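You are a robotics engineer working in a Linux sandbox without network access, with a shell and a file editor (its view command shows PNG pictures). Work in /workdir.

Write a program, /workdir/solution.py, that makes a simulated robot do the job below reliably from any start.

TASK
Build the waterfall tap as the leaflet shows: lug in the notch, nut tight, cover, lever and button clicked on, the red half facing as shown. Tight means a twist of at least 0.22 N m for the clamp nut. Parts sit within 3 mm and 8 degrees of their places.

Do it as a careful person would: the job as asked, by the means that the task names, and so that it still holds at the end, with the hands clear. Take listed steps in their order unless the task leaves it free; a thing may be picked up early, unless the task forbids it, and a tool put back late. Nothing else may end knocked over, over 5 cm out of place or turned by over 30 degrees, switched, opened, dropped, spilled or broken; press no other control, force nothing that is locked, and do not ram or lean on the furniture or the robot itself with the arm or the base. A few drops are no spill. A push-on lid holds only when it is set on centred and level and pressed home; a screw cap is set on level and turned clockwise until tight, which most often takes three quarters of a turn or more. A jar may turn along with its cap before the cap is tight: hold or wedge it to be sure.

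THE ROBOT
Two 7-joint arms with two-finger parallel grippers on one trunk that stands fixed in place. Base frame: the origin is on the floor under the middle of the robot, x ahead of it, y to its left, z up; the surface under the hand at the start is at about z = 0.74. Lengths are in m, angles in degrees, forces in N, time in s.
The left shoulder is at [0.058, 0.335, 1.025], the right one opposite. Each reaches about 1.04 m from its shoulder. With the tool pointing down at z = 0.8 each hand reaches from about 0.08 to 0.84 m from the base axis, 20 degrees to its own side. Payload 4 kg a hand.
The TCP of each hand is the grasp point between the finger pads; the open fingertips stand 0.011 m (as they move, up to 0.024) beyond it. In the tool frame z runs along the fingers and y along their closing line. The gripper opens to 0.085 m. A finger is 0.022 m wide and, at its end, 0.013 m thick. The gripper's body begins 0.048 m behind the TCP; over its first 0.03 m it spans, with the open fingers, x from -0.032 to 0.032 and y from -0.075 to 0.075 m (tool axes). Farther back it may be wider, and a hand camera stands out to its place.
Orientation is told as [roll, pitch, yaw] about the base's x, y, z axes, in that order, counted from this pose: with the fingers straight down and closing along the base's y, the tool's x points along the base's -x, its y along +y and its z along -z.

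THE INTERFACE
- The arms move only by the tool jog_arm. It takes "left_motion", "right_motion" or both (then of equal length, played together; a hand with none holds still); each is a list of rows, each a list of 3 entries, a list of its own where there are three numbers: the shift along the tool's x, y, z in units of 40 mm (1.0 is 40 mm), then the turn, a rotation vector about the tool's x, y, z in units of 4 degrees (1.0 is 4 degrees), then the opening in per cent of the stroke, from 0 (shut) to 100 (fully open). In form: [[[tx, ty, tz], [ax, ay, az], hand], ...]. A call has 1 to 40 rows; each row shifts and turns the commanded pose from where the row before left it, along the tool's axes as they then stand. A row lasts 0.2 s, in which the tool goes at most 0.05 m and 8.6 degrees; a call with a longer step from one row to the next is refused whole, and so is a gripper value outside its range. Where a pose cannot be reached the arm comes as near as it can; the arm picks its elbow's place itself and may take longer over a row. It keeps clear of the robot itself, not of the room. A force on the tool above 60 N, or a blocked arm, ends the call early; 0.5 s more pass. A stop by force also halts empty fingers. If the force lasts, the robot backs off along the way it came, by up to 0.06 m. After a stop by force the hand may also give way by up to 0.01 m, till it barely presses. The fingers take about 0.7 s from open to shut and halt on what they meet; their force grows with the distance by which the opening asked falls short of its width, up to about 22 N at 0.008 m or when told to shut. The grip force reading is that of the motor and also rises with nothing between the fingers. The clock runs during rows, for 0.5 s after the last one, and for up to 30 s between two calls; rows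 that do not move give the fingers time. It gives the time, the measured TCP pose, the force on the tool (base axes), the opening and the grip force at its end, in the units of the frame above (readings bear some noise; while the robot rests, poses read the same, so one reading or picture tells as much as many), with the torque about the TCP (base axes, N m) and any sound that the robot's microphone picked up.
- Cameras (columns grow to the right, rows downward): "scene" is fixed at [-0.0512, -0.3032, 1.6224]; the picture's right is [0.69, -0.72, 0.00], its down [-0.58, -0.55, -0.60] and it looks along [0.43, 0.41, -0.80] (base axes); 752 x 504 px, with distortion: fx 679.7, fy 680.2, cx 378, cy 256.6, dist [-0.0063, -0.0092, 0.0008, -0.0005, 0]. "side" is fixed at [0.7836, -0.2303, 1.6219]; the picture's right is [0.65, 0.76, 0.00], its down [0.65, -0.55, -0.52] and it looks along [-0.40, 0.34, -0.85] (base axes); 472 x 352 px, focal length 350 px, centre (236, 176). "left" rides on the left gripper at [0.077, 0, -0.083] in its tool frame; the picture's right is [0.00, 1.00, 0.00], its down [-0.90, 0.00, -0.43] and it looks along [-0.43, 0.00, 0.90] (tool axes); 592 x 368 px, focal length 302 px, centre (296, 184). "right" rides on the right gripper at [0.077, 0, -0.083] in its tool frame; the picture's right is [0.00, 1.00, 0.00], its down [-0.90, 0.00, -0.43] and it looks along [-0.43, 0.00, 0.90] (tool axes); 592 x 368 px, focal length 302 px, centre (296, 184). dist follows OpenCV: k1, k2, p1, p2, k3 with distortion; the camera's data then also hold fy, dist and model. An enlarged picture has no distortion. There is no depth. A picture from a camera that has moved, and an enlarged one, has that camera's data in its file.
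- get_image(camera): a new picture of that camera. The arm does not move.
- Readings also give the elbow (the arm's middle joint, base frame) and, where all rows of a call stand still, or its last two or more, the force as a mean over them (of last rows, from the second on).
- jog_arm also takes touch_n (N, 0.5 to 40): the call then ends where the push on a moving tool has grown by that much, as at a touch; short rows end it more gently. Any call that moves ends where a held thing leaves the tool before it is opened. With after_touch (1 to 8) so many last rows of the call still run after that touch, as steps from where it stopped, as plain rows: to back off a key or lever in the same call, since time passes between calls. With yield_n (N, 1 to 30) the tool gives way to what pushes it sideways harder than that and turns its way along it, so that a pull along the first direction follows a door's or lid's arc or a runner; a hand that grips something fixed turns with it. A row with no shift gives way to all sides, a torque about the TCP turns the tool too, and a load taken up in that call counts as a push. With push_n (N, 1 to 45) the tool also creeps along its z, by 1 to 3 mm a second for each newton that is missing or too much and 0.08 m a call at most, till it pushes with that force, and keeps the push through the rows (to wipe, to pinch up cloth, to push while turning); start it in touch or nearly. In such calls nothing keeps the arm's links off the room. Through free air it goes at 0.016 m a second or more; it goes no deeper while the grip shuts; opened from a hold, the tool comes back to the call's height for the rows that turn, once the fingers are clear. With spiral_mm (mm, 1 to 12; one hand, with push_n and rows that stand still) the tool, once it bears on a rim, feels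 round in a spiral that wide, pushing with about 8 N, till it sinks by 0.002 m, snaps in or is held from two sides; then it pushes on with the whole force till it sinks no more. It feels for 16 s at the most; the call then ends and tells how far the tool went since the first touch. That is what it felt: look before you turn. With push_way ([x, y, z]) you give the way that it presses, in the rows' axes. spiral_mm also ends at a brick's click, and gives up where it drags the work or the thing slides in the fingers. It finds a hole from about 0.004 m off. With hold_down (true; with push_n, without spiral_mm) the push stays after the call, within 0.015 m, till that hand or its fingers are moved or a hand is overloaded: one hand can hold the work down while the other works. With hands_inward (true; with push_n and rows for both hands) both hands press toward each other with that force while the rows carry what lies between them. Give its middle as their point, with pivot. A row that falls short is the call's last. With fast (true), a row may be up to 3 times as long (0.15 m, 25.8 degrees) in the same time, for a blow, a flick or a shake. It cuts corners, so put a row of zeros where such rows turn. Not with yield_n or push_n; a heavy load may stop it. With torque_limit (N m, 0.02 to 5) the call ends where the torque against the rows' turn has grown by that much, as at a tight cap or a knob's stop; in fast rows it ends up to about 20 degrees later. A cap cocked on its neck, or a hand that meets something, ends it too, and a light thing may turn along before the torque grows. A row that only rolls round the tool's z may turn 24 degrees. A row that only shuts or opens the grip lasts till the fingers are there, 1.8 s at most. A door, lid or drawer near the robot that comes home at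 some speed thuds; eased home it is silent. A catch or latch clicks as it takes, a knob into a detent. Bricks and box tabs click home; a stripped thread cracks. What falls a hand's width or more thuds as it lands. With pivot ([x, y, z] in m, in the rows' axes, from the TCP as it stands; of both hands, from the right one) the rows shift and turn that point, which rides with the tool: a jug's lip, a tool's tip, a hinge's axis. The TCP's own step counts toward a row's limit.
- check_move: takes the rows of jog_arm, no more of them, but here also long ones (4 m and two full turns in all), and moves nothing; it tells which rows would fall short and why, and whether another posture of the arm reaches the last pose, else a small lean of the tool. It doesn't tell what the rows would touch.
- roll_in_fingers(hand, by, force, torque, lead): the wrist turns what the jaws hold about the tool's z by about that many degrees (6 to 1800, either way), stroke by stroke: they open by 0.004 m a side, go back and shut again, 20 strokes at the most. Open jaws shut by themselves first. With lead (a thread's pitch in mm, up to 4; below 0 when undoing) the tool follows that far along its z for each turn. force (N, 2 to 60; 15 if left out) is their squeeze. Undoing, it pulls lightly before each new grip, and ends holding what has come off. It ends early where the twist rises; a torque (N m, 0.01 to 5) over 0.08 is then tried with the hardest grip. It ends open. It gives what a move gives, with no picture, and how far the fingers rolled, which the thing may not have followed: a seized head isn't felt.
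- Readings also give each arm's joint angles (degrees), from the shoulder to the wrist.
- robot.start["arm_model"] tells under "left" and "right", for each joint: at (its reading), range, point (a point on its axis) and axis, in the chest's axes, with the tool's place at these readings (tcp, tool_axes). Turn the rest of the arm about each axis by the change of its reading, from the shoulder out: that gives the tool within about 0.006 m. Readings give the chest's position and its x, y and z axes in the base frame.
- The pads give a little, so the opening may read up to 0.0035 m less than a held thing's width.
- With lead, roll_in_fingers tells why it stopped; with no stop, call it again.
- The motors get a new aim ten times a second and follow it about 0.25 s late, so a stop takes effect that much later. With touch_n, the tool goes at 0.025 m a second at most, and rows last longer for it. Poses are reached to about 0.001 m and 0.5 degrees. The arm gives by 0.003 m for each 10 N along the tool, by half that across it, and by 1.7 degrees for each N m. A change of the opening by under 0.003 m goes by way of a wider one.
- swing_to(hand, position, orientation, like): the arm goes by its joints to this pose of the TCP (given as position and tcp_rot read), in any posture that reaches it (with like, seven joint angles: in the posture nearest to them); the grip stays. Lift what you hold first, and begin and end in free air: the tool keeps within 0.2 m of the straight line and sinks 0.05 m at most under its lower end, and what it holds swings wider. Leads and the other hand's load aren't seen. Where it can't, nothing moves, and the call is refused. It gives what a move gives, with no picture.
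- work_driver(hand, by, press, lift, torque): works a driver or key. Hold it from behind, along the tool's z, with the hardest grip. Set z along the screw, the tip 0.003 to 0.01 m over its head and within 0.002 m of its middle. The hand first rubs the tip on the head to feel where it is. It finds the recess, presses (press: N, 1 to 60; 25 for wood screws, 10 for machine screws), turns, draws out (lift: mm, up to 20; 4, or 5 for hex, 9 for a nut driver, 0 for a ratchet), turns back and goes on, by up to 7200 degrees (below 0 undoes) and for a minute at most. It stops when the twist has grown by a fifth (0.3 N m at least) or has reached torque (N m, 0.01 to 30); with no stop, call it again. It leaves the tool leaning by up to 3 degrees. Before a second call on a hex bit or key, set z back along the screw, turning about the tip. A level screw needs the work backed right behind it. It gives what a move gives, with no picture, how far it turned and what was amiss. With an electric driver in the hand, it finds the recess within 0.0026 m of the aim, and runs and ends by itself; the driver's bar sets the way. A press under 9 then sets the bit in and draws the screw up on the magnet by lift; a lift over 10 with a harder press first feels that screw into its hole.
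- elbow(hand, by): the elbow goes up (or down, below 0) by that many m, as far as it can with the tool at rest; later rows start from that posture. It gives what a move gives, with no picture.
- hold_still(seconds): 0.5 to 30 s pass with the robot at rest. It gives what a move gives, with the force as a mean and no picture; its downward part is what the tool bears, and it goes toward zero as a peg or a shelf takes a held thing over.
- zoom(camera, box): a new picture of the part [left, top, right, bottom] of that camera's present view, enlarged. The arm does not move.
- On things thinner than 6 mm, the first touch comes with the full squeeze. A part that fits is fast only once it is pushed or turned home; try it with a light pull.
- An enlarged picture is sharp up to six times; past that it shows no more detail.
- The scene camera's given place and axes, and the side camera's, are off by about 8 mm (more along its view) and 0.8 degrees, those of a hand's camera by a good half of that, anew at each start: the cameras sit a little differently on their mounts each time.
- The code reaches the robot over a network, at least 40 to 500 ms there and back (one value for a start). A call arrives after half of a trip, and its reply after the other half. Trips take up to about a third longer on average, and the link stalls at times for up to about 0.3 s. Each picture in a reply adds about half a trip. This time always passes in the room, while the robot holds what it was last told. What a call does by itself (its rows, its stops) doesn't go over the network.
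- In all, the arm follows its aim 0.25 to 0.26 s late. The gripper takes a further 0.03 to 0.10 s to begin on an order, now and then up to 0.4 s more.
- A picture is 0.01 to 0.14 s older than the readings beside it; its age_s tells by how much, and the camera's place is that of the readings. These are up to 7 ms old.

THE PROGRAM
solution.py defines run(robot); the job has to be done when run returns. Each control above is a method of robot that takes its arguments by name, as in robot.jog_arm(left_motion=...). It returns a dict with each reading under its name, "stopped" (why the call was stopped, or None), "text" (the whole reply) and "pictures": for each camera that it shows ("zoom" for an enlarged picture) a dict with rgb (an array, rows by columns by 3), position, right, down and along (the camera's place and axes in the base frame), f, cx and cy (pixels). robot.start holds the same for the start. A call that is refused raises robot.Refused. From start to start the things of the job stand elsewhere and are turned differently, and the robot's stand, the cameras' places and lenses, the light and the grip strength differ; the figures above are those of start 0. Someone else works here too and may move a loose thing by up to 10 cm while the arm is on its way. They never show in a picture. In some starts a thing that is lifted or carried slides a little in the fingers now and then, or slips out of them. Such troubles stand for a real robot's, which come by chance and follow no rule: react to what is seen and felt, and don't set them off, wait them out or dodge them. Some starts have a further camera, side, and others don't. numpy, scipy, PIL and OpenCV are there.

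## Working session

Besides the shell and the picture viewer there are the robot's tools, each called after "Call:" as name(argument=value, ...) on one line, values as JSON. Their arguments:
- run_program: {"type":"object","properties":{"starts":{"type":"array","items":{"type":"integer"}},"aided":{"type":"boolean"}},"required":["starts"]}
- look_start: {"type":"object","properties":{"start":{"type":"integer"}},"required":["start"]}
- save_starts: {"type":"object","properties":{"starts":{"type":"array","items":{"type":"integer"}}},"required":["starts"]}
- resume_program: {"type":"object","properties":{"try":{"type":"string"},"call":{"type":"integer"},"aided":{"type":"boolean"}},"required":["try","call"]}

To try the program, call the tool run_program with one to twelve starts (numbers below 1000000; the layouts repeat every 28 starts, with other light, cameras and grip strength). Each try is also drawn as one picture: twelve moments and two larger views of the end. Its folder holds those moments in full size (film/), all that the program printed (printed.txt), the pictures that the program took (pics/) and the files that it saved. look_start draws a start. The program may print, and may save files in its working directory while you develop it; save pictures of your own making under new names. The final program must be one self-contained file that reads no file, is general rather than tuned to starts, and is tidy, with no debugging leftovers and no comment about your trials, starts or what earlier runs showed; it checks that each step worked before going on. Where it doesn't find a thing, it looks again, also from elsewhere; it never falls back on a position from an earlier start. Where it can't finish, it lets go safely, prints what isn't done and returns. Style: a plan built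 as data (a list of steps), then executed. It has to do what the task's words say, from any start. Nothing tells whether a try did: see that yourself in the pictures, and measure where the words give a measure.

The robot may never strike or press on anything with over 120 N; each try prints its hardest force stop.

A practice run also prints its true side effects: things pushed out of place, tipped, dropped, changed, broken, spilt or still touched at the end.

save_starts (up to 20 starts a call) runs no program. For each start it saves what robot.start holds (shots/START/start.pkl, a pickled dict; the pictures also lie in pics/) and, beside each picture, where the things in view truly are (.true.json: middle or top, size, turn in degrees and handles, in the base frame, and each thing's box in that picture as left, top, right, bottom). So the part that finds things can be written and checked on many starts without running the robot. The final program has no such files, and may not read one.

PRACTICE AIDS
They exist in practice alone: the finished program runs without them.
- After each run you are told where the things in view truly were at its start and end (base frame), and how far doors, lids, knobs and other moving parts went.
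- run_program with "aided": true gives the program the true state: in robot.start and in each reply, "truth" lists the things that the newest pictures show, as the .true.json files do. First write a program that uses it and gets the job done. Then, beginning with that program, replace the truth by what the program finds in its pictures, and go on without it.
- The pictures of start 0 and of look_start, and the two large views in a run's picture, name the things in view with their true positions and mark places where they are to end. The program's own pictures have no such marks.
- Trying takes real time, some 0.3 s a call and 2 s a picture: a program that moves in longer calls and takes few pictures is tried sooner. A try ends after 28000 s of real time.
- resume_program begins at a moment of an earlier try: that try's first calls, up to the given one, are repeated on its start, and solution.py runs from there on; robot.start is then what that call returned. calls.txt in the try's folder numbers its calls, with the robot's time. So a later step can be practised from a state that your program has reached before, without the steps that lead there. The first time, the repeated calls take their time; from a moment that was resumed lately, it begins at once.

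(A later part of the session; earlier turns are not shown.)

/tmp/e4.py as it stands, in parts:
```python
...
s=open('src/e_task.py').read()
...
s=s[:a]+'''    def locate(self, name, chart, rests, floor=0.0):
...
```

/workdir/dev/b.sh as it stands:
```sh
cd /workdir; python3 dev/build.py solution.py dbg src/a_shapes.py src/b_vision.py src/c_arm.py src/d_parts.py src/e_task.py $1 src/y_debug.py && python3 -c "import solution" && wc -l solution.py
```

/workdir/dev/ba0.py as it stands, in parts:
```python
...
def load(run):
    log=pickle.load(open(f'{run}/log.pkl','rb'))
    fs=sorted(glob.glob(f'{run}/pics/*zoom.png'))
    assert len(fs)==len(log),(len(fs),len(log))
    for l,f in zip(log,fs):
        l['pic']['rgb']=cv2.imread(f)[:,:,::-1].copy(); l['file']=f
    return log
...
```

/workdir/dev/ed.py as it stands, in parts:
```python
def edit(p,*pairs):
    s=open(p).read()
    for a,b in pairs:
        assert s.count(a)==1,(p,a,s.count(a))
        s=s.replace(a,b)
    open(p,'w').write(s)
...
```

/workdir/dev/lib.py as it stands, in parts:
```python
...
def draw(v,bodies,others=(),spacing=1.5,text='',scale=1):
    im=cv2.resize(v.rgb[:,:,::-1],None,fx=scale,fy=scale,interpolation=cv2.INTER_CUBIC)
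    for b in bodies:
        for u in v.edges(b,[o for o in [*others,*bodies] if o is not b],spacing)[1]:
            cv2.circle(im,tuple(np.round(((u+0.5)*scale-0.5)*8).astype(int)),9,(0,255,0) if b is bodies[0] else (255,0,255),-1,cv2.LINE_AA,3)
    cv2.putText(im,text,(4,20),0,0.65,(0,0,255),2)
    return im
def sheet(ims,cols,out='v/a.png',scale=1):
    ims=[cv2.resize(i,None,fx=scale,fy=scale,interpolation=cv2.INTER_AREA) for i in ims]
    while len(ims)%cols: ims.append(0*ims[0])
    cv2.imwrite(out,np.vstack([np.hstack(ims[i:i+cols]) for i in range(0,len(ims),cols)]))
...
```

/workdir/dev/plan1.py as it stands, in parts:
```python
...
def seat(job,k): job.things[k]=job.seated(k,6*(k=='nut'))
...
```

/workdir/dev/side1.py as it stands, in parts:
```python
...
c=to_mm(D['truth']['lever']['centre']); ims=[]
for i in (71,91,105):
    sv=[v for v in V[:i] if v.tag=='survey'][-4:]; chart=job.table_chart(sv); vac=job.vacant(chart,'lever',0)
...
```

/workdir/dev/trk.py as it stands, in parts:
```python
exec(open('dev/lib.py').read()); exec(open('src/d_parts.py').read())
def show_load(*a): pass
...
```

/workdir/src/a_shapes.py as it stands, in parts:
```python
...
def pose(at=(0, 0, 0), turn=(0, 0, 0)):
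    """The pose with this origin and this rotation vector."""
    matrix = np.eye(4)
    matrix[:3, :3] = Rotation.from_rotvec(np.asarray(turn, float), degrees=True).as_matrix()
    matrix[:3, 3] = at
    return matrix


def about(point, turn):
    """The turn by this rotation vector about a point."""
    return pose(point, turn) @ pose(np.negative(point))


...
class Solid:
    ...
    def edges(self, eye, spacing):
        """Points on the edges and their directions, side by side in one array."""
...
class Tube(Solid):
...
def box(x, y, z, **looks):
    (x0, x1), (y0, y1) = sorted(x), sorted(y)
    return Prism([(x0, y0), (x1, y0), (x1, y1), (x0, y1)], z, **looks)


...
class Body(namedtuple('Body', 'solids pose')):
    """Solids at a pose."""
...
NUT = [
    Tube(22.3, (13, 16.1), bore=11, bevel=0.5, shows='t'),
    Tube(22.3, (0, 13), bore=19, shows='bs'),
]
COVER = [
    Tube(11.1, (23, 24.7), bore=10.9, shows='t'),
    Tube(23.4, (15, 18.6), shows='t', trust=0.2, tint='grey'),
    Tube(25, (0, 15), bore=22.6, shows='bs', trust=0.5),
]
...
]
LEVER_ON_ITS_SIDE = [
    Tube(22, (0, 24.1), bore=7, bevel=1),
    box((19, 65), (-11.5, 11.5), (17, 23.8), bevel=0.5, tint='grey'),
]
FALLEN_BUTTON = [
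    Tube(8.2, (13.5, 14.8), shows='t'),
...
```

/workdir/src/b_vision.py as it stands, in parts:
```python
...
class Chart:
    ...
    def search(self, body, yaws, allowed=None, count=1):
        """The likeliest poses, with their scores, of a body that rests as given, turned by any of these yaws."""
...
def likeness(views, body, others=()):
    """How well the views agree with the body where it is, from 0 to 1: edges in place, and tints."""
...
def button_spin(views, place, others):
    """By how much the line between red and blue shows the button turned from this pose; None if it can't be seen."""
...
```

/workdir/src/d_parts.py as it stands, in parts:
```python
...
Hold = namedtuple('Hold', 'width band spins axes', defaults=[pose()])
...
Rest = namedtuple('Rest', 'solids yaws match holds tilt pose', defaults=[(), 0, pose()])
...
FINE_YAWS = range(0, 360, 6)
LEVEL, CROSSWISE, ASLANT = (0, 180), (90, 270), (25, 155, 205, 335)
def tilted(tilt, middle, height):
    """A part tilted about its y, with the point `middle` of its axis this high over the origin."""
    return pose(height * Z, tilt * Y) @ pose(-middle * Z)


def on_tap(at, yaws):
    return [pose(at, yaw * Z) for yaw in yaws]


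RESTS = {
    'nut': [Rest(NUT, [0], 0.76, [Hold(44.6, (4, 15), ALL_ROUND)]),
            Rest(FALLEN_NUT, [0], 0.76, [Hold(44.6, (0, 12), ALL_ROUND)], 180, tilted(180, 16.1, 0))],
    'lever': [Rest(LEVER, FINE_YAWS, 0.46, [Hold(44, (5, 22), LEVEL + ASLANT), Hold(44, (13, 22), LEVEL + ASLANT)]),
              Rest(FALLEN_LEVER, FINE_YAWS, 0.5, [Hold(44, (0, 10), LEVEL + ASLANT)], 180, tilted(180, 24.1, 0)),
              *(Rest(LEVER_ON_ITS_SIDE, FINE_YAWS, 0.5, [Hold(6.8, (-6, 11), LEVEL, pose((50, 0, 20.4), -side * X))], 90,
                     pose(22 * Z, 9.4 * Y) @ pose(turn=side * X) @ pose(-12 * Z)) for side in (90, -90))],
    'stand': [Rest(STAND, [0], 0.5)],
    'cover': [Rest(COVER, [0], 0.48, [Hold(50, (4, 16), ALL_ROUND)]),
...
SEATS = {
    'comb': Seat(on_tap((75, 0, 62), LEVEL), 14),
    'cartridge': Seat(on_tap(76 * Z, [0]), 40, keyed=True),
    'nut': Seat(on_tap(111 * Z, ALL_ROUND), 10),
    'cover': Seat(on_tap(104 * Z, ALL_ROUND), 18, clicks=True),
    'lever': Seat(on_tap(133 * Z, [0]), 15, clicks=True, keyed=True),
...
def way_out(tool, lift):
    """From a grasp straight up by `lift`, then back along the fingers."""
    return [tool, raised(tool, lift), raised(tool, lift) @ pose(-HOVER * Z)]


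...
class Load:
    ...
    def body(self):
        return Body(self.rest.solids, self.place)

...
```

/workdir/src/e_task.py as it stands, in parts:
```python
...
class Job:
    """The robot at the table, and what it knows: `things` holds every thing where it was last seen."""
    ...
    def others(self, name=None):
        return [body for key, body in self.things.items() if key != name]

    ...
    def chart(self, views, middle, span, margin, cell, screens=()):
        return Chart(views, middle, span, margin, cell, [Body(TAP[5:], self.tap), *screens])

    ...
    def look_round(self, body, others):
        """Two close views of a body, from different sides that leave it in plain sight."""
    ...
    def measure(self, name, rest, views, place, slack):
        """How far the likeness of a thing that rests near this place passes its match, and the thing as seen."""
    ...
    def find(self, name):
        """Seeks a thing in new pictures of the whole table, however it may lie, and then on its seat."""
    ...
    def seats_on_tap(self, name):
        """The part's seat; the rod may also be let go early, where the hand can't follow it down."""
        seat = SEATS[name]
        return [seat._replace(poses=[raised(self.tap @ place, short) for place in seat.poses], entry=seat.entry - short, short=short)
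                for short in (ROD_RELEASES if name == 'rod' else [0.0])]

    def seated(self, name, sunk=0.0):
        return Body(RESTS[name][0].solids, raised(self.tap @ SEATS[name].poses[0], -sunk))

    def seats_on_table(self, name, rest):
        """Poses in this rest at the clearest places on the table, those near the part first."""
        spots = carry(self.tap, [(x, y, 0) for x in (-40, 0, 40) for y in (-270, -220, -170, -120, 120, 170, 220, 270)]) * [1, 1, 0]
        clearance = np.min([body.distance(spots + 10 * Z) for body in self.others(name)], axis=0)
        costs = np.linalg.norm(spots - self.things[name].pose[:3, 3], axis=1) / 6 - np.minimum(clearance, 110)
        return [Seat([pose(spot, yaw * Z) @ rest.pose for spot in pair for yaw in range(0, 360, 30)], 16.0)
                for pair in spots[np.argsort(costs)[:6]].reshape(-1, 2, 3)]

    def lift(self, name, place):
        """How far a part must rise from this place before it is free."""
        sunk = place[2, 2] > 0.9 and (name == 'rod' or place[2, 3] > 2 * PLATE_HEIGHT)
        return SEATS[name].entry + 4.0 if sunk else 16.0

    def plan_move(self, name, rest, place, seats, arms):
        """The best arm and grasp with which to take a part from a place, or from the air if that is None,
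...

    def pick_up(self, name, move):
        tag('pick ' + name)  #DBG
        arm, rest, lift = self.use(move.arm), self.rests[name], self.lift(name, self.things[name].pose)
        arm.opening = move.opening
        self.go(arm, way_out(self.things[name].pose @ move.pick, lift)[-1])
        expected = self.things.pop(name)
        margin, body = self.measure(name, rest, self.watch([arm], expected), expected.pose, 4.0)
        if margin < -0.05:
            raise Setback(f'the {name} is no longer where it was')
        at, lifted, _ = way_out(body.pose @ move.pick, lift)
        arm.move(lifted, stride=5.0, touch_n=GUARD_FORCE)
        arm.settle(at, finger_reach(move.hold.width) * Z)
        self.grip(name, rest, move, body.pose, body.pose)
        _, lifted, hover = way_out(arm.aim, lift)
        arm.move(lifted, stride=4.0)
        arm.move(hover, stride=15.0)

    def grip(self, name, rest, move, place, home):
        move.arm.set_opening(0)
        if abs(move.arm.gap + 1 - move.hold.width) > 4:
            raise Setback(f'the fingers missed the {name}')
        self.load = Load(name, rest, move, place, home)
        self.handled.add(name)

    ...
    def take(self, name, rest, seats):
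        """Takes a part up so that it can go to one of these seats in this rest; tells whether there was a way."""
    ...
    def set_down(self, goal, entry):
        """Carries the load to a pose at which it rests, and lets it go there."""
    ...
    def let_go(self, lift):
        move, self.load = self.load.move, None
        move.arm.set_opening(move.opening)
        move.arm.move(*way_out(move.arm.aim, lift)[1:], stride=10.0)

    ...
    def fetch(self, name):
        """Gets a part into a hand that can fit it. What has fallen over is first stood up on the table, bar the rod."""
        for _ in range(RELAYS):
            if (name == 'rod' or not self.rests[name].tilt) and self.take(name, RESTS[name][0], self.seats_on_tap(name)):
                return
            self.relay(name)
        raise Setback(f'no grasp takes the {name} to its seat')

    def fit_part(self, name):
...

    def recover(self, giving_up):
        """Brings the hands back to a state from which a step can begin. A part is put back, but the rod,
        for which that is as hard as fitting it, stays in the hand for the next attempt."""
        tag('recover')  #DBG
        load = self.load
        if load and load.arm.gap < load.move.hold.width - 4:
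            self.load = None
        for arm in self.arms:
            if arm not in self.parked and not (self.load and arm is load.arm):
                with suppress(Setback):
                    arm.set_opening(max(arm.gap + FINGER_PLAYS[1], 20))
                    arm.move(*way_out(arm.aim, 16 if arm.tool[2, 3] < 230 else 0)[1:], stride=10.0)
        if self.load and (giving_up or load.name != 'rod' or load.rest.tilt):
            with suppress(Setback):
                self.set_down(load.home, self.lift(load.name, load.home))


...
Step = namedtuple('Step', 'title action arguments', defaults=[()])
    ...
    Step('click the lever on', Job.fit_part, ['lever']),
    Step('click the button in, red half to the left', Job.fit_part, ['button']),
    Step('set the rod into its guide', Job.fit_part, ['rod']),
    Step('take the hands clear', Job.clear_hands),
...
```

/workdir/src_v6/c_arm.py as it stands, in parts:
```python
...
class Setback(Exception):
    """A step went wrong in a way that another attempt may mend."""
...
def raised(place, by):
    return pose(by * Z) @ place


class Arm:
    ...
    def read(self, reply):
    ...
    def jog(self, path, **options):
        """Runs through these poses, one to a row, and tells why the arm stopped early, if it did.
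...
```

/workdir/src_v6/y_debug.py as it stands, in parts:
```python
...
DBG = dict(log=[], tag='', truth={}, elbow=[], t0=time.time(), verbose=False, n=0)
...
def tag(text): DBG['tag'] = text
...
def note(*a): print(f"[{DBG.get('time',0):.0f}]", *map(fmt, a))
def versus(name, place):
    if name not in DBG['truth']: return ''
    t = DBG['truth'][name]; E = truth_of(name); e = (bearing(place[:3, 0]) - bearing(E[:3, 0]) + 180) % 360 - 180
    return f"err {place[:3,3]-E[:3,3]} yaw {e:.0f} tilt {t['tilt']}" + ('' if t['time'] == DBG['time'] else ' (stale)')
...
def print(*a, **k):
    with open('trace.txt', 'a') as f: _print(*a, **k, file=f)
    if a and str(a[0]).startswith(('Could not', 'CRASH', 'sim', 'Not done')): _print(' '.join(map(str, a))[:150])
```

View /workdir/v/a.png

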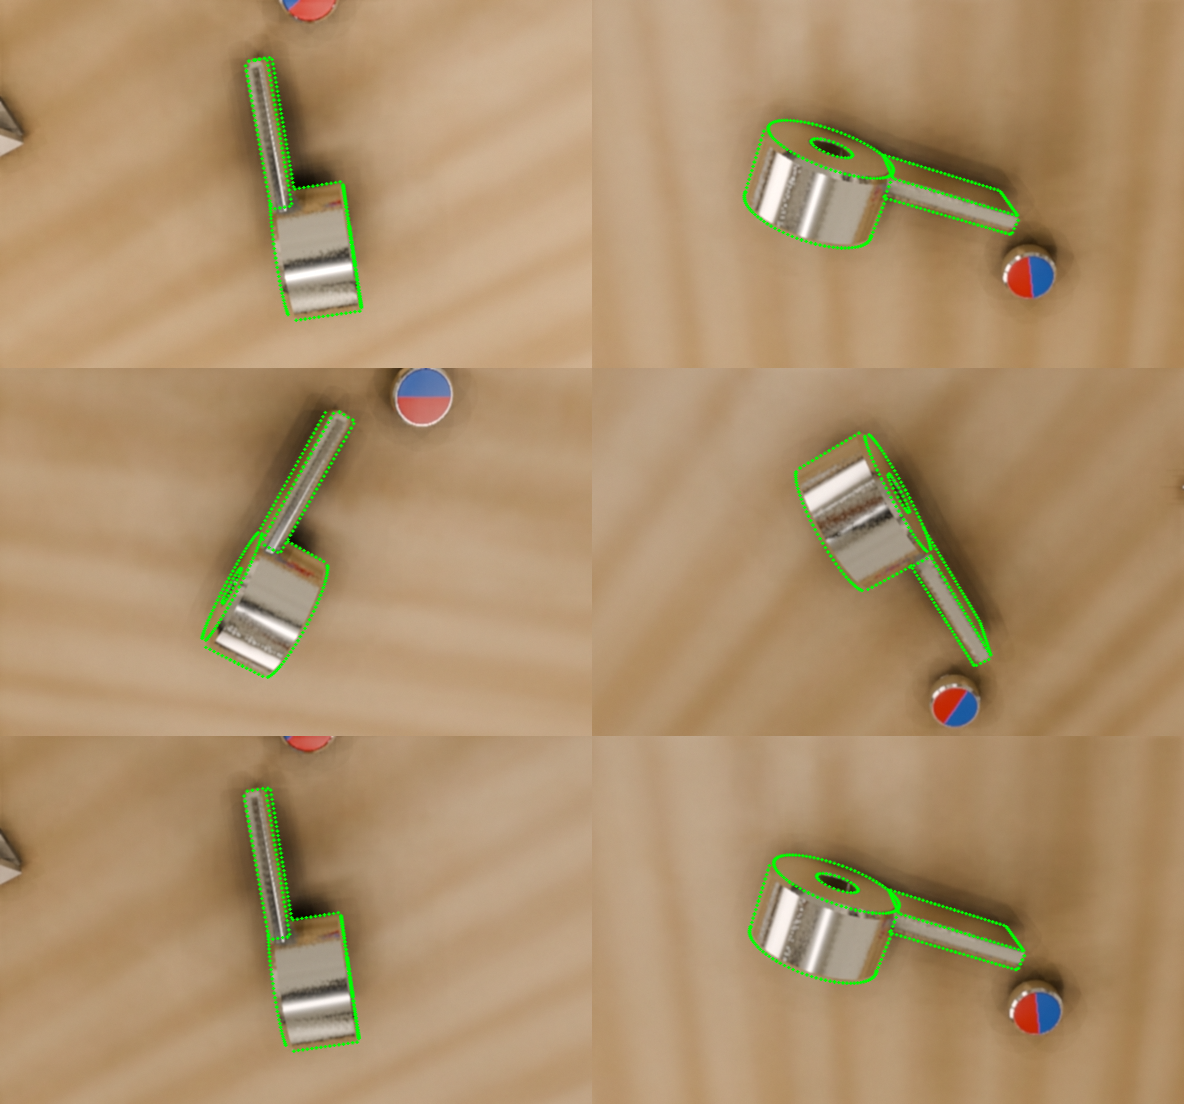

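```bash
cd /workdir; export OMP_NUM_THREADS=1 OPENBLAS_NUM_THREADS=1; cat > /tmp/e12.py <<'EOF'
exec(open('dev/ed.py').read())
edit('src/a_shapes.py',
("""LEVER_ON_ITS_SIDE = [
    Tube(22, (0, 24.1), bore=7, bevel=1),
    box((19, 65), (-11.5, 11.5), (17, 23.8), bevel=0.5, tint='grey'),
]
""","""LEVER_ON_ITS_SIDE = {up: [
    Tube(22, (0, 24.1), bore=7, bevel=1, shows='tb'),
    box((19, 65), (-11.5, 11.5), (17, 23.8), shows=''),
    box((19, 65), (11.2 * up, 11.5 * up), (17.4, 23.4), tint='grey'),
    box((-8, 8), (20.5 * up, 22 * up), (1, 23), shows='', tint='grey'),
] for up in (1, -1)}
"""))
edit('src/d_parts.py',
("""              *(Rest(LEVER_ON_ITS_SIDE, FINE_YAWS, 0.5, [Hold(6.8, (-6, 11), LEVEL, pose((50, 0, 20.4), -side * X))], 90,
                     pose(22 * Z, 9.4 * Y) @ pose(turn=side * X) @ pose(-12 * Z)) for side in (90, -90))],
""","""              *(Rest(solids, FINE_YAWS, 0.45, [Hold(6.8, (-6, 11), LEVEL, pose((50, 0, 20.4), -90 * up * X))], 90,
                     pose(22 * Z, 9.4 * Y) @ pose(turn=90 * up * X) @ pose(-12 * Z)) for up, solids in LEVER_ON_ITS_SIDE.items())],
"""))
EOF
python3 /tmp/e12.py; cat >> dev/side1.py <<'EOF'
idx=[i for i,l in enumerate(D['log']) if l['tag'].startswith('find') and l.get('bodies') and D['log'][i+1].get('bodies') and np.allclose(l['bodies'][0][1],D['log'][i+1]['bodies'][0][1]) and i not in (71,91,105)]
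for i in idx:
    views=V[i:i+2]; l=D['log'][i]; name,p=l['bodies'][0]; chart=job.chart(views,p[:3,3],24,80,0.8); o=[]
    keep_=job.things; job.things={k:b for k,b in keep_.items() if k in('tap','leaflet')}
    for rest in RESTS['lever'][2:]:
        (_,place),=chart.search(Body(rest.solids,rest.pose),rest.yaws)
        m,b=job.measure('lever',rest,views,place,2.0); o.append(round(likeness(views,b,job.others()),2))
    job.things=keep_; print(i,name,p[:3,3].round(),o)
EOF
python3 dev/side1.py | sed 's/np.float64//g'
```

```text
survey [[(0.12, 8), (0.09, 375)], [(0.11, 8), (0.06, 396)], [(0.16, 293), (0.15, 7)], [(0.23, 11), (0.15, 372)]]
[(0.21), (0.18), (0.24), (0.57)] [-2.   0.1 -0.6] -22.97602146814134 [0.6171937820497084, 0.5203185678691632]
survey [[(0.11, 491), (0.1, 500)], [(0.09, 8), (0.09, 494)], [(0.2, 487), (0.18, 611)], [(0.25, 497), (0.19, 620)]]
[(0.18), (0.16), (0.29), (0.54)] [-0.7 -0.6 -0.6] -23.000486595706683 [0.5142949444510123, 0.5612414785889424]
survey [[(0.09, 8), (0.06, 414)], [(0.09, 12), (0.08, 9)], [(0.19, 20), (0.13, 15)], [(0.25, 10), (0.13, 22)]]
[(0.2), (0.19), (0.24), (0.57)] [-0.8 -0.4 -0.6] -22.867466903653924 [0.5924575952688548, 0.5490434009379712]
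[0] handover lever 60 cost 8.29 giver right room 11.48 postures [  0.  24.   0.  94. -49.  70.   9.] [ 27.  24.   0.  95. -53.  51.  17.] leans [45, 45]
9.234977960586548 
18 nut [460. 133.   0.] [0.11, 0.12]
20 lever [ 387. -175.    0.] [0.3, 0.24]
22 stand [356. 143.   0.] [0.13, 0.12]
24 cover [345. -45.   0.] [0.1, 0.16]
26 cartridge [468. 245.   0.] [0.12, 0.12]
28 button [ 588. -237.    0.] [0.05, 0.06]
30 comb [295. 200.   0.] [0.24, 0.21]
64 lever [ 460. -222.    0.] [0.26, 0.24]
73 lever [269.  57.   0.] [0.22, 0.1]
75 lever [241.  97.   0.] [0.12, 0.11]
77 lever [431.  62.  13.] [0.3, 0.27]
79 lever [422. -28.  14.] [0.32, 0.28]
81 lever [498. -33.  13.] [0.31, 0.31]
89 lever [257. 192.   0.] [0.06, 0.2]
93 lever [433. -26.  13.] [0.23, 0.26]
95 lever [431.  60.  14.] [0.26, 0.21]
97 lever [470. -23.  13.] [0.27, 0.4]
107 lever [270. 100.   0.] [0.2, 0.2]
109 lever [492. -19.  13.] [0.25, 0.3]
111 lever [441.  64.  14.] [0.27, 0.27]
113 lever [498.  64.  14.] [0.27, 0.52]
```

```bash
cd /workdir; export OMP_NUM_THREADS=1 OPENBLAS_NUM_THREADS=1; python3 - <<'EOF' | sed 's/np.float64//g'
exec(open('dev/side1.py').read().split("for i in (71")[0])
for i in (97,113,79):
    views=V[i:i+2]; l=D['log'][i]; name,p=l['bodies'][0]; chart=job.chart(views,p[:3,3],24,80,0.8)
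    for floor in (0,13.5):
      for rest in RESTS['lever'][2:]:
        (_,place),=chart.search(Body(rest.solids,raised(rest.pose,floor)),rest.yaws)
        m,b=job.measure('lever',rest,views,place,2.0); print(i,floor,round(m,2),round(likeness(views,b,job.others()),2),[len(v.edges(b,job.others(),1.5)[0]) for v in views])
        if m>-0.12: ims+=[draw(v,[b],job.others()) for v in views]
if ims: sheet(ims,2)
EOF
```

```text
97 0 -1.18 0.27 [169, 237]
97 0 -1.05 0.4 [209, 221]
97 13.5 -0.23 0.22 [205, 249]
97 13.5 -0.13 0.32 [198, 190]
113 0 -1.18 0.27 [230, 243]
113 0 -0.93 0.52 [241, 210]
113 13.5 -0.14 0.31 [236, 209]
113 13.5 -0.04 0.41 [245, 209]
79 0 -1.13 0.32 [283, 209]
79 0 -1.17 0.28 [225, 190]
79 13.5 -0.14 0.31 [286, 193]
79 13.5 -0.16 0.29 [245, 180]
```

```bash
cd /workdir; export OMP_NUM_THREADS=1 OPENBLAS_NUM_THREADS=1; cat > /tmp/e13.py <<'EOF'
exec(open('dev/ed.py').read())
edit('src/d_parts.py',("Rest(solids, FINE_YAWS, 0.45, [Hold(6.8","Rest(solids, FINE_YAWS, 0.46, [Hold(6.8"))
edit('src/e_task.py',
("""    def pick_up(self, name, move):
        tag('pick ' + name)  #DBG
""","""    def reach(self, name, move):
        \"\"\"Grips a part where the hand's own camera finds it.\"\"\"
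        tag('pick ' + name)  #DBG
"""),
("""        self.grip(name, rest, move, body.pose, body.pose)
        _, lifted, hover = way_out(arm.aim, lift)
        arm.move(lifted, stride=4.0)
        arm.move(hover, stride=15.0)
""","""        self.grip(name, rest, move, body.pose, body.pose)

    def pick_up(self, name, move):
        self.reach(name, move)
        _, lifted, hover = way_out(move.arm.aim, self.lift(name, self.load.home))
        move.arm.move(lifted, stride=4.0)
        move.arm.move(hover, stride=15.0)
"""),
("""    def recover(self, giving_up):""","""    def face_button(self):
        \"\"\"Looks at the red half, and turns the button in its seat if that faces aside.\"\"\"
        home, others = self.seated('button'), self.others('button')
        for _ in range(3):
            tag('face button')  #DBG
            spin = button_spin(self.look_round(home, others), home.pose, others)
            note('face', spin, versus('button', home.pose))  #DBG
            if spin is None:
                raise Setback('the face of the button is not in sight')
            if abs(spin) < 5:
                return
            self.things['button'] = askew = Body(home.solids, home.pose @ pose(turn=spin * Z))
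            move = self.plan_move('button', self.rests['button'], askew.pose, self.seats_on_tap('button'), self.arms)
            if not move:
                raise Setback('no grasp reaches the button')
            self.reach('button', move)
            turns = [*np.linspace(0, spin, abs(spin) // 2), spin, spin]
            move.arm.jog([about(self.load.home[:3, 3], -turn * Z) @ move.arm.aim for turn in turns], torque_limit=0.15)
            self.things['button'] = home
            self.let_go(move.seat.entry)
        raise Setback('the red half faces aside')

    def recover(self, giving_up):"""),
("""    Step('click the button in, red half to the left', Job.fit_part, ['button']),
""","""    Step('click the button in', Job.fit_part, ['button']),
    Step('face the red half to the left, as seen from the spout', Job.face_button),
"""))
EOF
python3 /tmp/e13.py
cat > dev/h_side.py <<'EOF'


def lay(job, name, rest, direct=False):
    if name not in job.things: job.find(name)
    seats = job.seats_on_table(name, rest)
    if direct:
        move = job.plan_move(name, RESTS[name][0], job.things[name].pose, seats, job.arms)
        if not move: return print('Could not plan lay', name)
        job.pick_up(name, move)
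    elif not job.take(name, rest, seats): return print('Could not plan lay', name)
    move = job.load.move; job.set_down(move.goal, move.seat.entry)
    tag('fallen ' + name); job.look_round(Body(rest.solids, move.goal), job.others(name))
    print('sim-test laid', name, DBG['truth'][name]['tilt'], DBG['truth'][name]['centre'], move.goal[:3, 3].round())
    if direct: job.things[name] = Body(rest.solids, move.goal)
def lay_lever(job):
    rest = RESTS['lever'][2 + int(job.robot.start['left_position'][0] * 1e4) % 2]
    lay(job, 'lever', rest._replace(holds=[rest.holds[0]._replace(spins=(0,))]))
def askew(job):
    true = SEATS['button']
    SEATS['button'] = true._replace(poses=on_tap(151 * Z, [20 * (-1) ** int(job.robot.start['left_position'][1] * 1e4)]))
    try: job.fetch('button')
    finally: SEATS['button'] = true
    job.fit_part('button')
PLAN = PLAN[:10] + [Step('lay lever', lay_lever), PLAN[10], Step('askew', askew)] + PLAN[11:]
EOF
cat > dev/h_wheel.py <<'EOF'


exec_src = None
def lay(job, name, rest):
    if name not in job.things: job.find(name)
    seats = [s._replace(poses=s.poses, keyed=True) for s in job.seats_on_table(name, rest)]
    move = job.plan_move(name, RESTS[name][0]._replace(holds=[RESTS[name][0].holds[0]._replace(spins=LEVEL)]), job.things[name].pose, seats, job.arms)
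    if not move: return print('Could not plan lay', name)
    job.pick_up(name, move); job.set_down(move.goal, move.seat.entry)
    tag('fallen ' + name); job.look_round(Body(rest.solids, move.goal), job.others(name))
    print('sim-test laid', name, DBG['truth'][name]['tilt'], DBG['truth'][name]['centre'], move.goal[:3, 3].round())
    job.things[name] = Body(rest.solids, move.goal)
PLAN = PLAN[:4] + [Step('lay nut', lay, ['nut', Rest(NUT, [0], 0, [], 90, tilted(90, 8, 22.3))]), Step('lay cover', lay, ['cover', Rest(COVER, [0], 0, [], 90, tilted(90, 8, 25))]),
                   Step('shots', Job.survey_round_tap), PLAN[-1]]
EOF
sh dev/b.sh dev/h_side.py
```

```text
1816 solution.py
```

Call:
run_program(starts=[143,144,145,146], aided=true)

```text
start 143: the program ran to its end; ended at 1459 s after 525 calls; force stops 0; side effects: none; picture: runs/036_start143/film.png
truly, at the start (base frame, m): flow comb middle [0.511, 0.281, 0.753], turned 79.0 degrees; tap cartridge middle [0.287, -0.094, 0.775], turned -87.0 degrees; pop-up rod middle [0.318, 0.062, 0.79], turned -90.0 degrees; clamp nut middle [0.374, 0.143, 0.748], turned 65.0 degrees; dome cover middle [0.52, -0.272, 0.753], turned 160.0 degrees; mixer lever middle [0.473, 0.099, 0.752], turned -77.0 degrees; red and blue index button middle [0.294, -0.182, 0.747], turned -72.0 degrees; leaflet middle [0.665, 0.084, 0.873], turned -95.0 degrees; rod stand middle [0.317, 0.063, 0.756], turned -90.0 degrees
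truly, at the end (base frame, m): flow comb middle [0.329, -0.031, 0.815], turned 90.0 degrees; tap cartridge middle [0.403, -0.03, 0.851], turned -90.0 degrees; pop-up rod middle [0.447, -0.031, 0.8], turned 166.0 degrees; clamp nut middle [0.405, -0.03, 0.853], turned 138.0 degrees; dome cover middle [0.405, -0.03, 0.857], turned 130.0 degrees; mixer lever middle [0.383, -0.029, 0.885], turned -91.0 degrees; red and blue index button middle [0.405, -0.03, 0.898], turned -90.0 degrees; rod stand middle [0.317, 0.063, 0.756], turned -90.0 degrees
sim-test laid lever 90 [0.456, 0.171, 0.759] [456. 196.  22.]
sim 1458.5 real 2014 pictures 103 calls 424 max left elbow y 0.4288 swings 17 turn 0.4

start 144: the program ran to its end; ended at 1435 s after 570 calls; force stops 0; side effects: none; picture: runs/036_start144/film.png
truly, at the start (base frame, m): flow comb middle [0.504, 0.114, 0.753], turned 106.0 degrees; tap cartridge middle [0.337, -0.251, 0.775], turned -144.0 degrees; pop-up rod middle [0.453, 0.193, 0.79], turned -120.0 degrees; clamp nut middle [0.329, 0.072, 0.748], turned -159.0 degrees; dome cover middle [0.36, -0.167, 0.753], turned -118.0 degrees; mixer lever middle [0.53, -0.252, 0.752], turned -145.0 degrees; red and blue index button middle [0.336, 0.169, 0.747], turned 45.0 degrees; rod stand middle [0.453, 0.195, 0.756], turned -120.0 degrees; leaflet middle [0.712, 0.072, 0.873], turned -84.0 degrees
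truly, at the end (base frame, m): flow comb middle [0.329, -0.03, 0.815], turned 90.0 degrees; tap cartridge middle [0.404, -0.03, 0.851], turned -91.0 degrees; pop-up rod middle [0.447, -0.031, 0.8], turned -30.0 degrees; clamp nut middle [0.405, -0.03, 0.853], turned -164.0 degrees; dome cover middle [0.405, -0.03, 0.857], turned -104.0 degrees; mixer lever middle [0.383, -0.03, 0.885], turned -89.0 degrees; red and blue index button middle [0.405, -0.03, 0.899], turned -91.0 degrees; rod stand middle [0.453, 0.194, 0.756], turned -119.0 degrees
Could not set the nut on: the fingers missed the nut
Could not plan lay lever
Could not click the lever on: stopped in row 8 (right hand): the held thing left the tool; the commanded pose is now the measured one
Could not click the lever on: stopped in row 8 (right hand): the held thing left the tool; the commanded pose is now the measured one
sim 1434.9 real 2052 pictures 113 calls 459 max left elbow y 0.5001 swings 17 turn 0.6

start 145: the program ran to its end; ended at 1350 s after 555 calls; force stops 0; side effects: none; picture: runs/036_start145/film.png
truly, at the start (base frame, m): flow comb middle [0.442, 0.205, 0.753], turned -121.0 degrees; tap cartridge middle [0.409, 0.133, 0.775], turned 15.0 degrees; pop-up rod middle [0.335, 0.117, 0.79], turned -114.0 degrees; clamp nut middle [0.34, 0.274, 0.748], turned 59.0 degrees; dome cover middle [0.367, -0.185, 0.753], turned 10.0 degrees; mixer lever middle [0.448, -0.287, 0.752], turned -51.0 degrees; red and blue index button middle [0.394, -0.095, 0.747], turned -58.0 degrees; rod stand middle [0.335, 0.119, 0.756], turned -114.0 degrees; leaflet middle [0.734, 0.146, 0.873], turned -99.0 degrees
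truly, at the end (base frame, m): flow comb middle [0.33, 0.02, 0.815], turned 90.0 degrees; tap cartridge middle [0.403, 0.02, 0.851], turned -90.0 degrees; pop-up rod middle [0.447, 0.019, 0.8], turned -9.0 degrees; clamp nut middle [0.405, 0.02, 0.853], turned -60.0 degrees; dome cover middle [0.405, 0.02, 0.857], turned 55.0 degrees; mixer lever middle [0.383, 0.02, 0.885], turned -90.0 degrees; red and blue index button middle [0.405, 0.019, 0.9], turned -90.0 degrees; rod stand middle [0.336, 0.119, 0.756], turned -114.0 degrees
Could not lay lever: stopped in row 3 (right hand): the force on the tool changed by as much as was asked; the commanded pose now lies on the row's li
sim-test laid lever 90 [0.416, -0.232, 0.759] [ 394. -244.   22.]
sim 1350.2 real 1896 pictures 108 calls 449 max left elbow y 0.4119 swings 11 turn 0.7

start 146: the program ran to its end; ended at 1389 s after 536 calls; force stops 0; side effects: none; picture: runs/036_start146/film.png
truly, at the start (base frame, m): flow comb middle [0.414, -0.017, 0.753], turned 1.0 degrees; tap cartridge middle [0.533, 0.311, 0.775], turned 109.0 degrees; pop-up rod middle [0.682, 0.246, 0.79], turned -71.0 degrees; clamp nut middle [0.529, 0.194, 0.748], turned 179.0 degrees; dome cover middle [0.468, -0.105, 0.753], turned -5.0 degrees; mixer lever middle [0.52, -0.193, 0.752], turned -112.0 degrees; red and blue index button middle [0.694, -0.202, 0.747], turned 130.0 degrees
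truly, at the end (base frame, m): flow comb middle [0.48, 0.02, 0.815], turned -90.0 degrees; tap cartridge middle [0.554, 0.02, 0.851], turned -89.0 degrees; pop-up rod middle [0.597, 0.02, 0.8], turned -101.0 degrees; clamp nut middle [0.555, 0.02, 0.853], turned -120.0 degrees; dome cover middle [0.555, 0.02, 0.857], turned 100.0 degrees; mixer lever middle [0.533, 0.02, 0.885], turned -90.0 degrees; red and blue index button middle [0.555, 0.02, 0.899], turned -89.0 degrees
sim-test laid lever 90 [0.556, -0.227, 0.759] [ 544. -250.   22.]
sim 1388.9 real 1989 pictures 107 calls 431 max left elbow y 0.4006 swings 7 turn 0.5
```

```bash
cd /workdir; for s in 143 144 145 146; do echo "== $s"; grep -h "lever lever like\|handover\|meeting\|face\|Could" runs/036_start$s/trace.txt | cut -c1-200 | tail -n +2 | head -36; done; sh dev/b.sh dev/h_wheel.py
```

```text
== 143
[729] handover lever 25 cost 7.60 giver left room 6.59 postures [ 33.  18.   0. 107. -64.  32.   0.] [ -1.   5.   0. 124. -61.  54.  35.] leans [48, 48]
[765] pick lever lever like 0.57 [494.66 104.64   0.  ] err [0.2 0.7 0. ] yaw -1 tilt 0
[799]   meeting taker [ 11.2  -1.8  23.4 119.5 -51.7  67.9  42.6] [ 0.6 -0.2  0. ] 22.70 [-0.1  -1.05  0.49] giver [  2.8  22.5 -38.7 105.3 -38.9  22.4  -6.9] 43.90 err [ 2.7 -5.  25.2] yaw 7 tilt 48 
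[814]   meeting taker [ 15.5   3.9  18.6 124.3 -60.8  56.8  47.8] [-0.2  0.3 -0.1] 6.70 [ 0.19 -0.93  0.31] giver [  2.8  22.5 -38.7 105.3 -38.9  22.4  -6.9] 43.90 err [ 2.7 -5.  25.2] yaw 7 tilt 48 (
[938] find lever lever like 0.27 [444.88 192.34   0.  ] err [-30.2  10.3  10. ] yaw 88 tilt 90
[938] find lever lever like 0.20 [445.5  189.33  24.1 ] err [-29.5   7.3  34.1] yaw 77 tilt 90
[938] find lever lever like 0.66 [455.8  196.02  22.  ] err [-19.3  14.   32. ] yaw 90 tilt 90
[938] find lever lever like 0.33 [420.52 175.43  22.  ] err [-54.5  -6.6  32. ] yaw 90 tilt 90
[938] handover lever 112 cost 7.87 giver right room 15.40 postures [ -5.   6.   0. 119. -49.  69.  18.] [ 34.  21.   0. 100. -55.  45. -36.] leans [45, 45]
[975] pick lever lever like 0.73 [455.79 196.04  22.  ] err [-19.3  14.   32. ] yaw 90 tilt 90
[1015]   meeting taker [  2.3  16.8 -32.6  98.8 -39.1  48.  -34.4] [ 0.3  1.2 -0.5] 60.30 [ 0.02  0.55 -1.38] giver [  4.2   5.2  11.3 120.6 -49.5  70.4  31.2] 6.50 err [ 0.3 -8.2 16.3] yaw -1 tilt 45
[1030]   meeting taker [ 10.2  23.7 -32.6  99.8 -38.   36.9 -35.6] [-0.2  0.1  1. ] 44.00 [-0.26  0.02 -0.03] giver [  4.2   5.2  11.3 120.6 -49.5  70.4  31.2] 6.50 err [ 0.3 -8.2 16.3] yaw -1 tilt 45
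[1086] set down lever lever like 0.63 [437.81 190.12   0.  ] err [-0.2  0.2  0. ] yaw 1 tilt 0
[1086] set down lever lever like 0.47 [438.62 187.93  24.1 ] err [ 0.6 -2.  24.1] yaw 5 tilt 0
[1086] set down lever lever like 0.38 [427.31 193.56  22.  ] err [-10.7   3.7  22. ] yaw 1 tilt 0
[1086] set down lever lever like 0.32 [445.64 235.6   22.  ] err [ 7.6 45.7 22. ] yaw -168 tilt 0
[1107] pick lever lever like 0.68 [437.81 190.01   0.  ] err [-0.2  0.1  0. ] yaw 1 tilt 0
[1296] face 21 err [-0.1 -0.   0.3] yaw -21 tilt 0
[1336] face 0 err [-0.1 -0.   0.3] yaw -0 tilt 0
== 144
Could not set the nut on: the fingers missed the nut
[748] handover lever None
Could not plan lay lever
[773] pick lever lever like 0.63 [ 542.3  -269.85    0.  ] err [-0.3  0.2  0. ] yaw -0 tilt 0
Could not click the lever on: stopped in row 8 (right hand): the held thing left the tool; the commanded pose is now the measured one
[846] find lever lever like 0.37 [ 605.8  -310.53    0.  ] err [-17.1 -38.6   0. ] yaw -179 tilt 180
[846] find lever lever like 0.65 [ 605.1  -312.44   24.1 ] err [-17.8 -40.5  24.1] yaw -180 tilt 180
[846] find lever lever like 0.29 [ 600.28 -310.16   22.  ] err [-22.7 -38.3  22. ] yaw -175 tilt 180
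[846] find lever lever like 0.26 [ 613.38 -263.52   22.  ] err [-9.6  8.4 22. ] yaw 12 tilt 180
[846] handover lever 89 cost 11.14 giver right room 3.00 postures [-24.  36.   0. 124. -69.  92.  -0.] [  24.   37.    0.  123. -114.   76.   -1.] leans [85, 85]
[874] pick lever lever like 0.74 [ 604.78 -312.28   24.1 ] err [-18.2 -40.4  24.1] yaw -180 tilt 180
[914]   meeting taker [  29.1   35.7   22.3  128.8 -105.8   93.5   10.2] [ 0.6 -0.2  0. ] 61.10 [ 0.28 -0.71  1.83] giver [-24.5  36.4  -0.2 123.3 -68.2  91.9  11.5] 43.90 err [-10.9  12.8  71.2] yaw 
[927]   meeting taker [  36.8   38.    18.6  124.  -115.5   87.3    7.9] [-1.9  2.  -0.4] 44.00 [-0.23 -0.97  2.24] giver [-24.5  36.4  -0.2 123.3 -68.2  91.9  11.5] 43.90 err [-11.9  12.8  70.2] yaw 
[996] set down lever lever like 0.69 [ 443.52 -251.99    0.  ] err [-0.9 -1.   0. ] yaw 1 tilt 0
[996] set down lever lever like 0.43 [ 445.06 -252.77   24.1 ] err [ 0.7 -1.8 24.1] yaw -4 tilt 0
[996] set down lever lever like 0.37 [ 466.92 -249.57   22.  ] err [22.5  1.4 22. ] yaw 6 tilt 0
[996] set down lever lever like 0.32 [ 433.35 -247.08   22.  ] err [-11.    3.9  22. ] yaw 2 tilt 0
[1010] pick lever lever like 0.68 [ 443.31 -251.79    0.  ] err [-1.1 -0.8  0. ] yaw 0 tilt 0
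Could not click the lever on: stopped in row 8 (right hand): the held thing left the tool; the commanded pose is now the measured one
[1088] find lever lever like 0.68 [ 459.23 -231.65    0.  ] err [ 0.2 -0.7  0. ] yaw -0 tilt 0
[1088] find lever lever like 0.52 [ 460.3  -229.41   24.1 ] err [ 1.2  1.5 24.1] yaw -5 tilt 0
[1088] find lever lever like 0.33 [ 467.55 -278.19   22.  ] err [  8.5 -47.3  22. ] yaw 168 tilt 0
[1088] find lever lever like 0.33 [ 446.79 -234.28   22.  ] err [-12.3  -3.4  22. ] yaw -1 tilt 0
[1105] pick lever lever like 0.67 [ 458.69 -231.19    0.  ] err [-0.4 -0.3  0. ] yaw -1 tilt 0
[1274] face -20 err [-0.1 -0.5 -0.1] yaw 21 tilt 0
[1317] face -1 err [-0.1 -0.5 -0.1] yaw 1 tilt 0
== 145
[662] handover lever 11 cost 10.28 giver right room 6.59 postures [ -10.   34.    0.  118.  -62.   84. -100.] [56. 18.  0. 91. 11. 49. 91.] leans [72, 24]
[685] pick lever lever like 0.64 [ 464.96 -273.02    0.  ] err [-0.1  0.1  0. ] yaw -1 tilt 0
Could not lay lever: stopped in row 3 (right hand): the force on the tool changed by as much as was asked; the commanded pose now lies on the row's line, as far along as the tool got
[744] find lever lever like 0.71 [ 516.9  -279.98    0.  ] err [-0.1  0.6  0. ] yaw -1 tilt 0
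[744] find lever lever like 0.42 [ 517.83 -277.98   24.1 ] err [ 0.8  2.6 24.1] yaw 3 tilt 0
[744] find lever lever like 0.32 [ 540.17 -291.73   22.  ] err [ 23.2 -11.2  22. ] yaw 3 tilt 0
[744] find lever lever like 0.30 [ 508.81 -271.69   22.  ] err [-8.2  8.9 22. ] yaw -3 tilt 0
[744] handover lever 11 cost 10.06 giver right room 6.59 postures [ -10.   34.    0.  118.  -62.   84. -100.] [56. 18.  0. 91. 11. 49. 91.] leans [72, 24]
[763] pick lever lever like 0.67 [ 516.96 -280.08    0.  ] err [-0.   0.5  0. ] yaw -1 tilt 0
[800]   meeting taker [ 59.7  11.3   3.2  87.9   9.9  58.3 104.8] [ 0.1  0.8 -0.5] 23.30 [-1.8  -0.49  3.1 ] giver [ -7.3  34.    5.6 118.1 -61.7  87.3 -85.8] 43.80 err [-14.1  24.8  28.8] yaw -51 til
[808]   meeting taker [ 57.6  17.2   2.9  92.6  10.1  47.5 104.6] [-0.1  0.1  0.2] 7.00 [-0.76 -0.81  2.11] giver [ -7.3  34.    5.6 118.1 -61.7  87.3 -85.8] 43.80 err [-14.1  24.8  28.8] yaw -51 tilt
[912] find lever lever like 0.25 [ 400.31 -251.29    0.  ] err [  3.4 -30.3  10. ] yaw 85 tilt 90
[912] find lever lever like 0.21 [ 399.35 -247.68   24.1 ] err [  2.4 -26.7  34.1] yaw 90 tilt 90
[912] find lever lever like 0.71 [ 393.81 -245.01   22.  ] err [ -3.1 -24.   32. ] yaw 90 tilt 90
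[912] find lever lever like 0.35 [ 428.9  -265.53   22.  ] err [ 32.  -44.5  32. ] yaw 90 tilt 90
[912] handover lever 55 cost 9.38 giver left room 10.82 postures [ 18.  43.   0.  76. -55.  87. 149.] [  3.  33.   0.  90. -47.  94.  -8.] leans [58, 58]
[948] pick lever lever like 0.76 [ 393.69 -245.2    22.  ] err [ -3.3 -24.2  32. ] yaw 89 tilt 90
[981]   meeting taker [ -3.9  34.7  -1.2  80.  -43.9 103.8   1.3] [0.6 0.7 0.6] 60.40 [-0.45  0.35  0.4 ] giver [  9.8  43.8 -14.2  75.9 -47.   81.9 156.8] 6.40 err [-4.7 -3.2 49.8] yaw 33 tilt 58 (st
[994]   meeting taker [  0.5  33.1  -2.8  90.9 -45.7  93.1   4. ] [-0.7 -0.1  0.1] 44.10 [-0.31  0.16 -0.12] giver [  9.8  43.8 -14.2  75.9 -47.   81.9 156.8] 6.40 err [-4.7 -3.2 49.8] yaw 33 tilt 58 
[1038] set down lever lever like 0.67 [ 404.56 -249.38    0.  ] err [-0.2 -0.   0. ] yaw 0 tilt 0
[1038] set down lever lever like 0.40 [ 405.11 -249.32   24.1 ] err [ 0.3  0.  24.1] yaw -0 tilt 0
[1038] set down lever lever like 0.28 [ 440.97 -279.58   22.  ] err [ 36.2 -30.2  22. ] yaw 173 tilt 0
[1038] set down lever lever like 0.33 [ 396.54 -259.02   22.  ] err [-8.2 -9.7 22. ] yaw -1 tilt 0
[1057] pick lever lever like 0.68 [ 404.41 -249.28    0.  ] err [-0.4  0.1  0. ] yaw -0 tilt 0
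[1216] face -20 err [0.1 0.2 0.5] yaw 20 tilt 0
[1255] face 0 err [ 0.1  1.2 -1.5] yaw -0 tilt 0
== 146
[680] handover lever 6 cost 9.82 giver right room 6.59 postures [ -9.  44.   0. 112. -96.  77. -33.] [ 57.  35.   0. 119. 138.  60.  -4.] leans [81, 81]
[705] pick lever lever like 0.63 [ 540.73 -200.46    0.  ] err [0.3 0.8 0. ] yaw 0 tilt 0
[751]   meeting taker [ 46.6  31.2 -22.3 127.5 131.5  72.9  15.7] [0.4 0.9 0.1] 23.00 [ 1.52 -1.12  0.98] giver [-18.3  44.9 -11.2 112.5 -91.9  71.2 -20.2] 44.00 err [10.1 28.8 22.7] yaw 15 tilt 81 (s
[764]   meeting taker [ 42.2  36.3 -19.7 118.5 137.8  67.1  17.4] [-0.6 -0.2 -0.1] 6.20 [ 0.93 -1.36  1.2 ] giver [-18.3  44.9 -11.2 112.5 -91.9  71.2 -20.2] 44.00 err [10.1 28.8 22.7] yaw 15 tilt 81 
[883] find lever lever like 0.23 [ 556.65 -250.96    0.  ] err [ 22.7 -24.   10. ] yaw 90 tilt 90
[883] find lever lever like 0.21 [ 556.47 -248.28   24.1 ] err [ 22.5 -21.3  34.1] yaw 89 tilt 90
[883] find lever lever like 0.67 [ 545.14 -249.01   22.  ] err [ 11.1 -22.   32. ] yaw 91 tilt 90
[883] find lever lever like 0.28 [ 583.89 -249.22   22.  ] err [ 49.9 -22.2  32. ] yaw 90 tilt 90
[883] handover lever 42 cost 9.45 giver left room 10.82 postures [ 32.  35.   0.  57. -12.  66. 149.] [ -6.  33.   0. 107. -84.  71.  65.] leans [25, 72]
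[917] pick lever lever like 0.81 [ 544.44 -249.3    22.  ] err [ 10.4 -22.3  32. ] yaw 90 tilt 90
[951]   meeting taker [-16.2  30.7  -1.5 105.9 -75.2  77.6  74.2] [0.3 0.  0.5] 60.30 [ 0.41 -0.47  0.6 ] giver [ 13.3  39.8 -41.9  57.6  20.5  66.2 143.4] 6.40 err [-3.8 28.1 28.4] yaw -52 tilt 72 (s
[964]   meeting taker [ -9.5  33.5  -4.6 106.5 -81.6  69.5  76.4] [-0.6 -0.6 -0.6] 44.00 [-0.01  0.02 -0.27] giver [ 13.3  39.8 -41.9  57.6  20.5  66.2 143.4] 6.40 err [-3.8 28.1 28.4] yaw -52 tilt 72
[1016] set down lever lever like 0.72 [ 557.15 -250.3     0.  ] err [0.4 0.  0. ] yaw 0 tilt 0
[1016] set down lever lever like 0.43 [ 558.99 -251.49   24.1 ] err [ 2.2 -1.2 24.1] yaw -7 tilt 0
[1016] set down lever lever like 0.31 [ 562.46 -237.45   22.  ] err [ 5.7 12.9 22. ] yaw -0 tilt 0
[1016] set down lever lever like 0.31 [ 549.42 -258.36   22.  ] err [-7.3 -8.  22. ] yaw -3 tilt 0
[1033] pick lever lever like 0.70 [ 557.34 -250.24    0.  ] err [0.6 0.1 0. ] yaw 0 tilt 0
[1188] face 19 err [0.4 0.5 0.2] yaw -20 tilt 0
[1238] face 1 err [0.4 0.5 0.2] yaw -1 tilt 0
1806 solution.py
```

```bash
cd /workdir; grep -A8 "face -20" runs/036_start145/trace.txt | cut -c1-220; python3 - <<'EOF'
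import pickle
for s in (143,144,145,146):
    L=pickle.load(open(f'runs/036_start{s}/log.pkl','rb'))['log']
    print(s,[(round(l['time']),t['centre'],t['foot_top_z'],t['tilt']) for l in L if l['tag'] in('face button','pick button','insert rod','seated rod') for t in l['truth'] or [] if 'button' in t['name'] and t['centre'][2]>0.85][::2])
EOF
```

```text
[1216] face -20 err [0.1 0.2 0.5] yaw 20 tilt 0
[1216] plan button left cost 3.48 open 35.00 leans 0 0 tcp [-0.   0.  31.3] twists 34 54 len 511 511
[1228] pick button button like 0.91 [404.69  19.84 151.48] err [-0.3 -0.2  0.5] yaw -0 tilt 0
    [1245] pick button l [405.   18.9 183.8] F[-0.5  2.9  1.1] gap 18.8 |  | heard: pop
[1255] face 0 err [ 0.1  1.2 -1.5] yaw -0 tilt 0
[1255] plan rod left cost 4.39 open 30.00 leans 2 0 tcp [ -0.8  -2.9 101.5] twists -53 51 len 381 521
[1277] pick rod rod like 0.74 [335.43 118.85   4.01] err [0.4 1.9 0. ] yaw -156 tilt 2
[1297]   witness 3.74 45 [ 567.18 -154.39  386.01]
[1302]   load rod like [0.68 0.81] gap 13.90 scan [ 0.  -0.6  1. ] shift [ 1.2 -0.3  0.5] turn [-0.   0.8 -0. ] true [ -3.4  -0.1 102.4] err [ 0.8  0.  -0.1] yaw -156 tilt 0
143 [(1285, [0.405, -0.03, 0.899], [0.891, 0.906], 0), (1310, [0.405, -0.03, 0.899], [0.891, 0.906], 0), (1336, [0.405, -0.03, 0.898], [0.891, 0.906], 0), (1395, [0.405, -0.03, 0.898], [0.891, 0.906], 0), (1411, [0.405, -0.03, 0.898], [0.891, 0.906], 0), (1432, [0.405, -0.03, 0.898], [0.891, 0.906], 0), (1442, [0.405, -0.03, 0.898], [0.891, 0.906], 0)]
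144 [(1264, [0.405, -0.03, 0.899], [0.891, 0.906], 0), (1288, [0.405, -0.03, 0.899], [0.891, 0.906], 0), (1317, [0.405, -0.03, 0.899], [0.891, 0.906], 0), (1381, [0.405, -0.03, 0.899], [0.891, 0.906], 0), (1394, [0.405, -0.03, 0.899], [0.891, 0.906], 0), (1413, [0.405, -0.03, 0.899], [0.891, 0.906], 0), (1421, [0.405, -0.03, 0.899], [0.891, 0.906], 0)]
145 [(1212, [0.405, 0.02, 0.899], [0.891, 0.906], 0), (1228, [0.405, 0.02, 0.899], [0.891, 0.906], 0), (1255, [0.405, 0.019, 0.9], [0.893, 0.907], 0), (1302, [0.405, 0.019, 0.9], [0.893, 0.907], 0), (1314, [0.405, 0.019, 0.9], [0.893, 0.907], 0), (1333, [0.405, 0.019, 0.9], [0.893, 0.907], 0), (1341, [0.405, 0.019, 0.9], [0.893, 0.907], 0)]
146 [(1183, [0.555, 0.02, 0.899], [0.891, 0.906], 0), (1214, [0.555, 0.02, 0.899], [0.891, 0.906], 0), (1238, [0.555, 0.02, 0.899], [0.891, 0.906], 0), (1304, [0.555, 0.02, 0.899], [0.891, 0.906], 0), (1317, [0.555, 0.02, 0.899], [0.891, 0.906], 0), (1332, [0.555, 0.02, 0.899], [0.891, 0.906], 0), (1340, [0.555, 0.02, 0.899], [0.891, 0.906], 0), (1354, [0.555, 0.02, 0.899], [0.891, 0.906], 0), (1370, [0.555, 0.02, 0.899], [0.891, 0.906], 0), (1379, [0.555, 0.02, 0.899], [0.891, 0.906], 0)]
```

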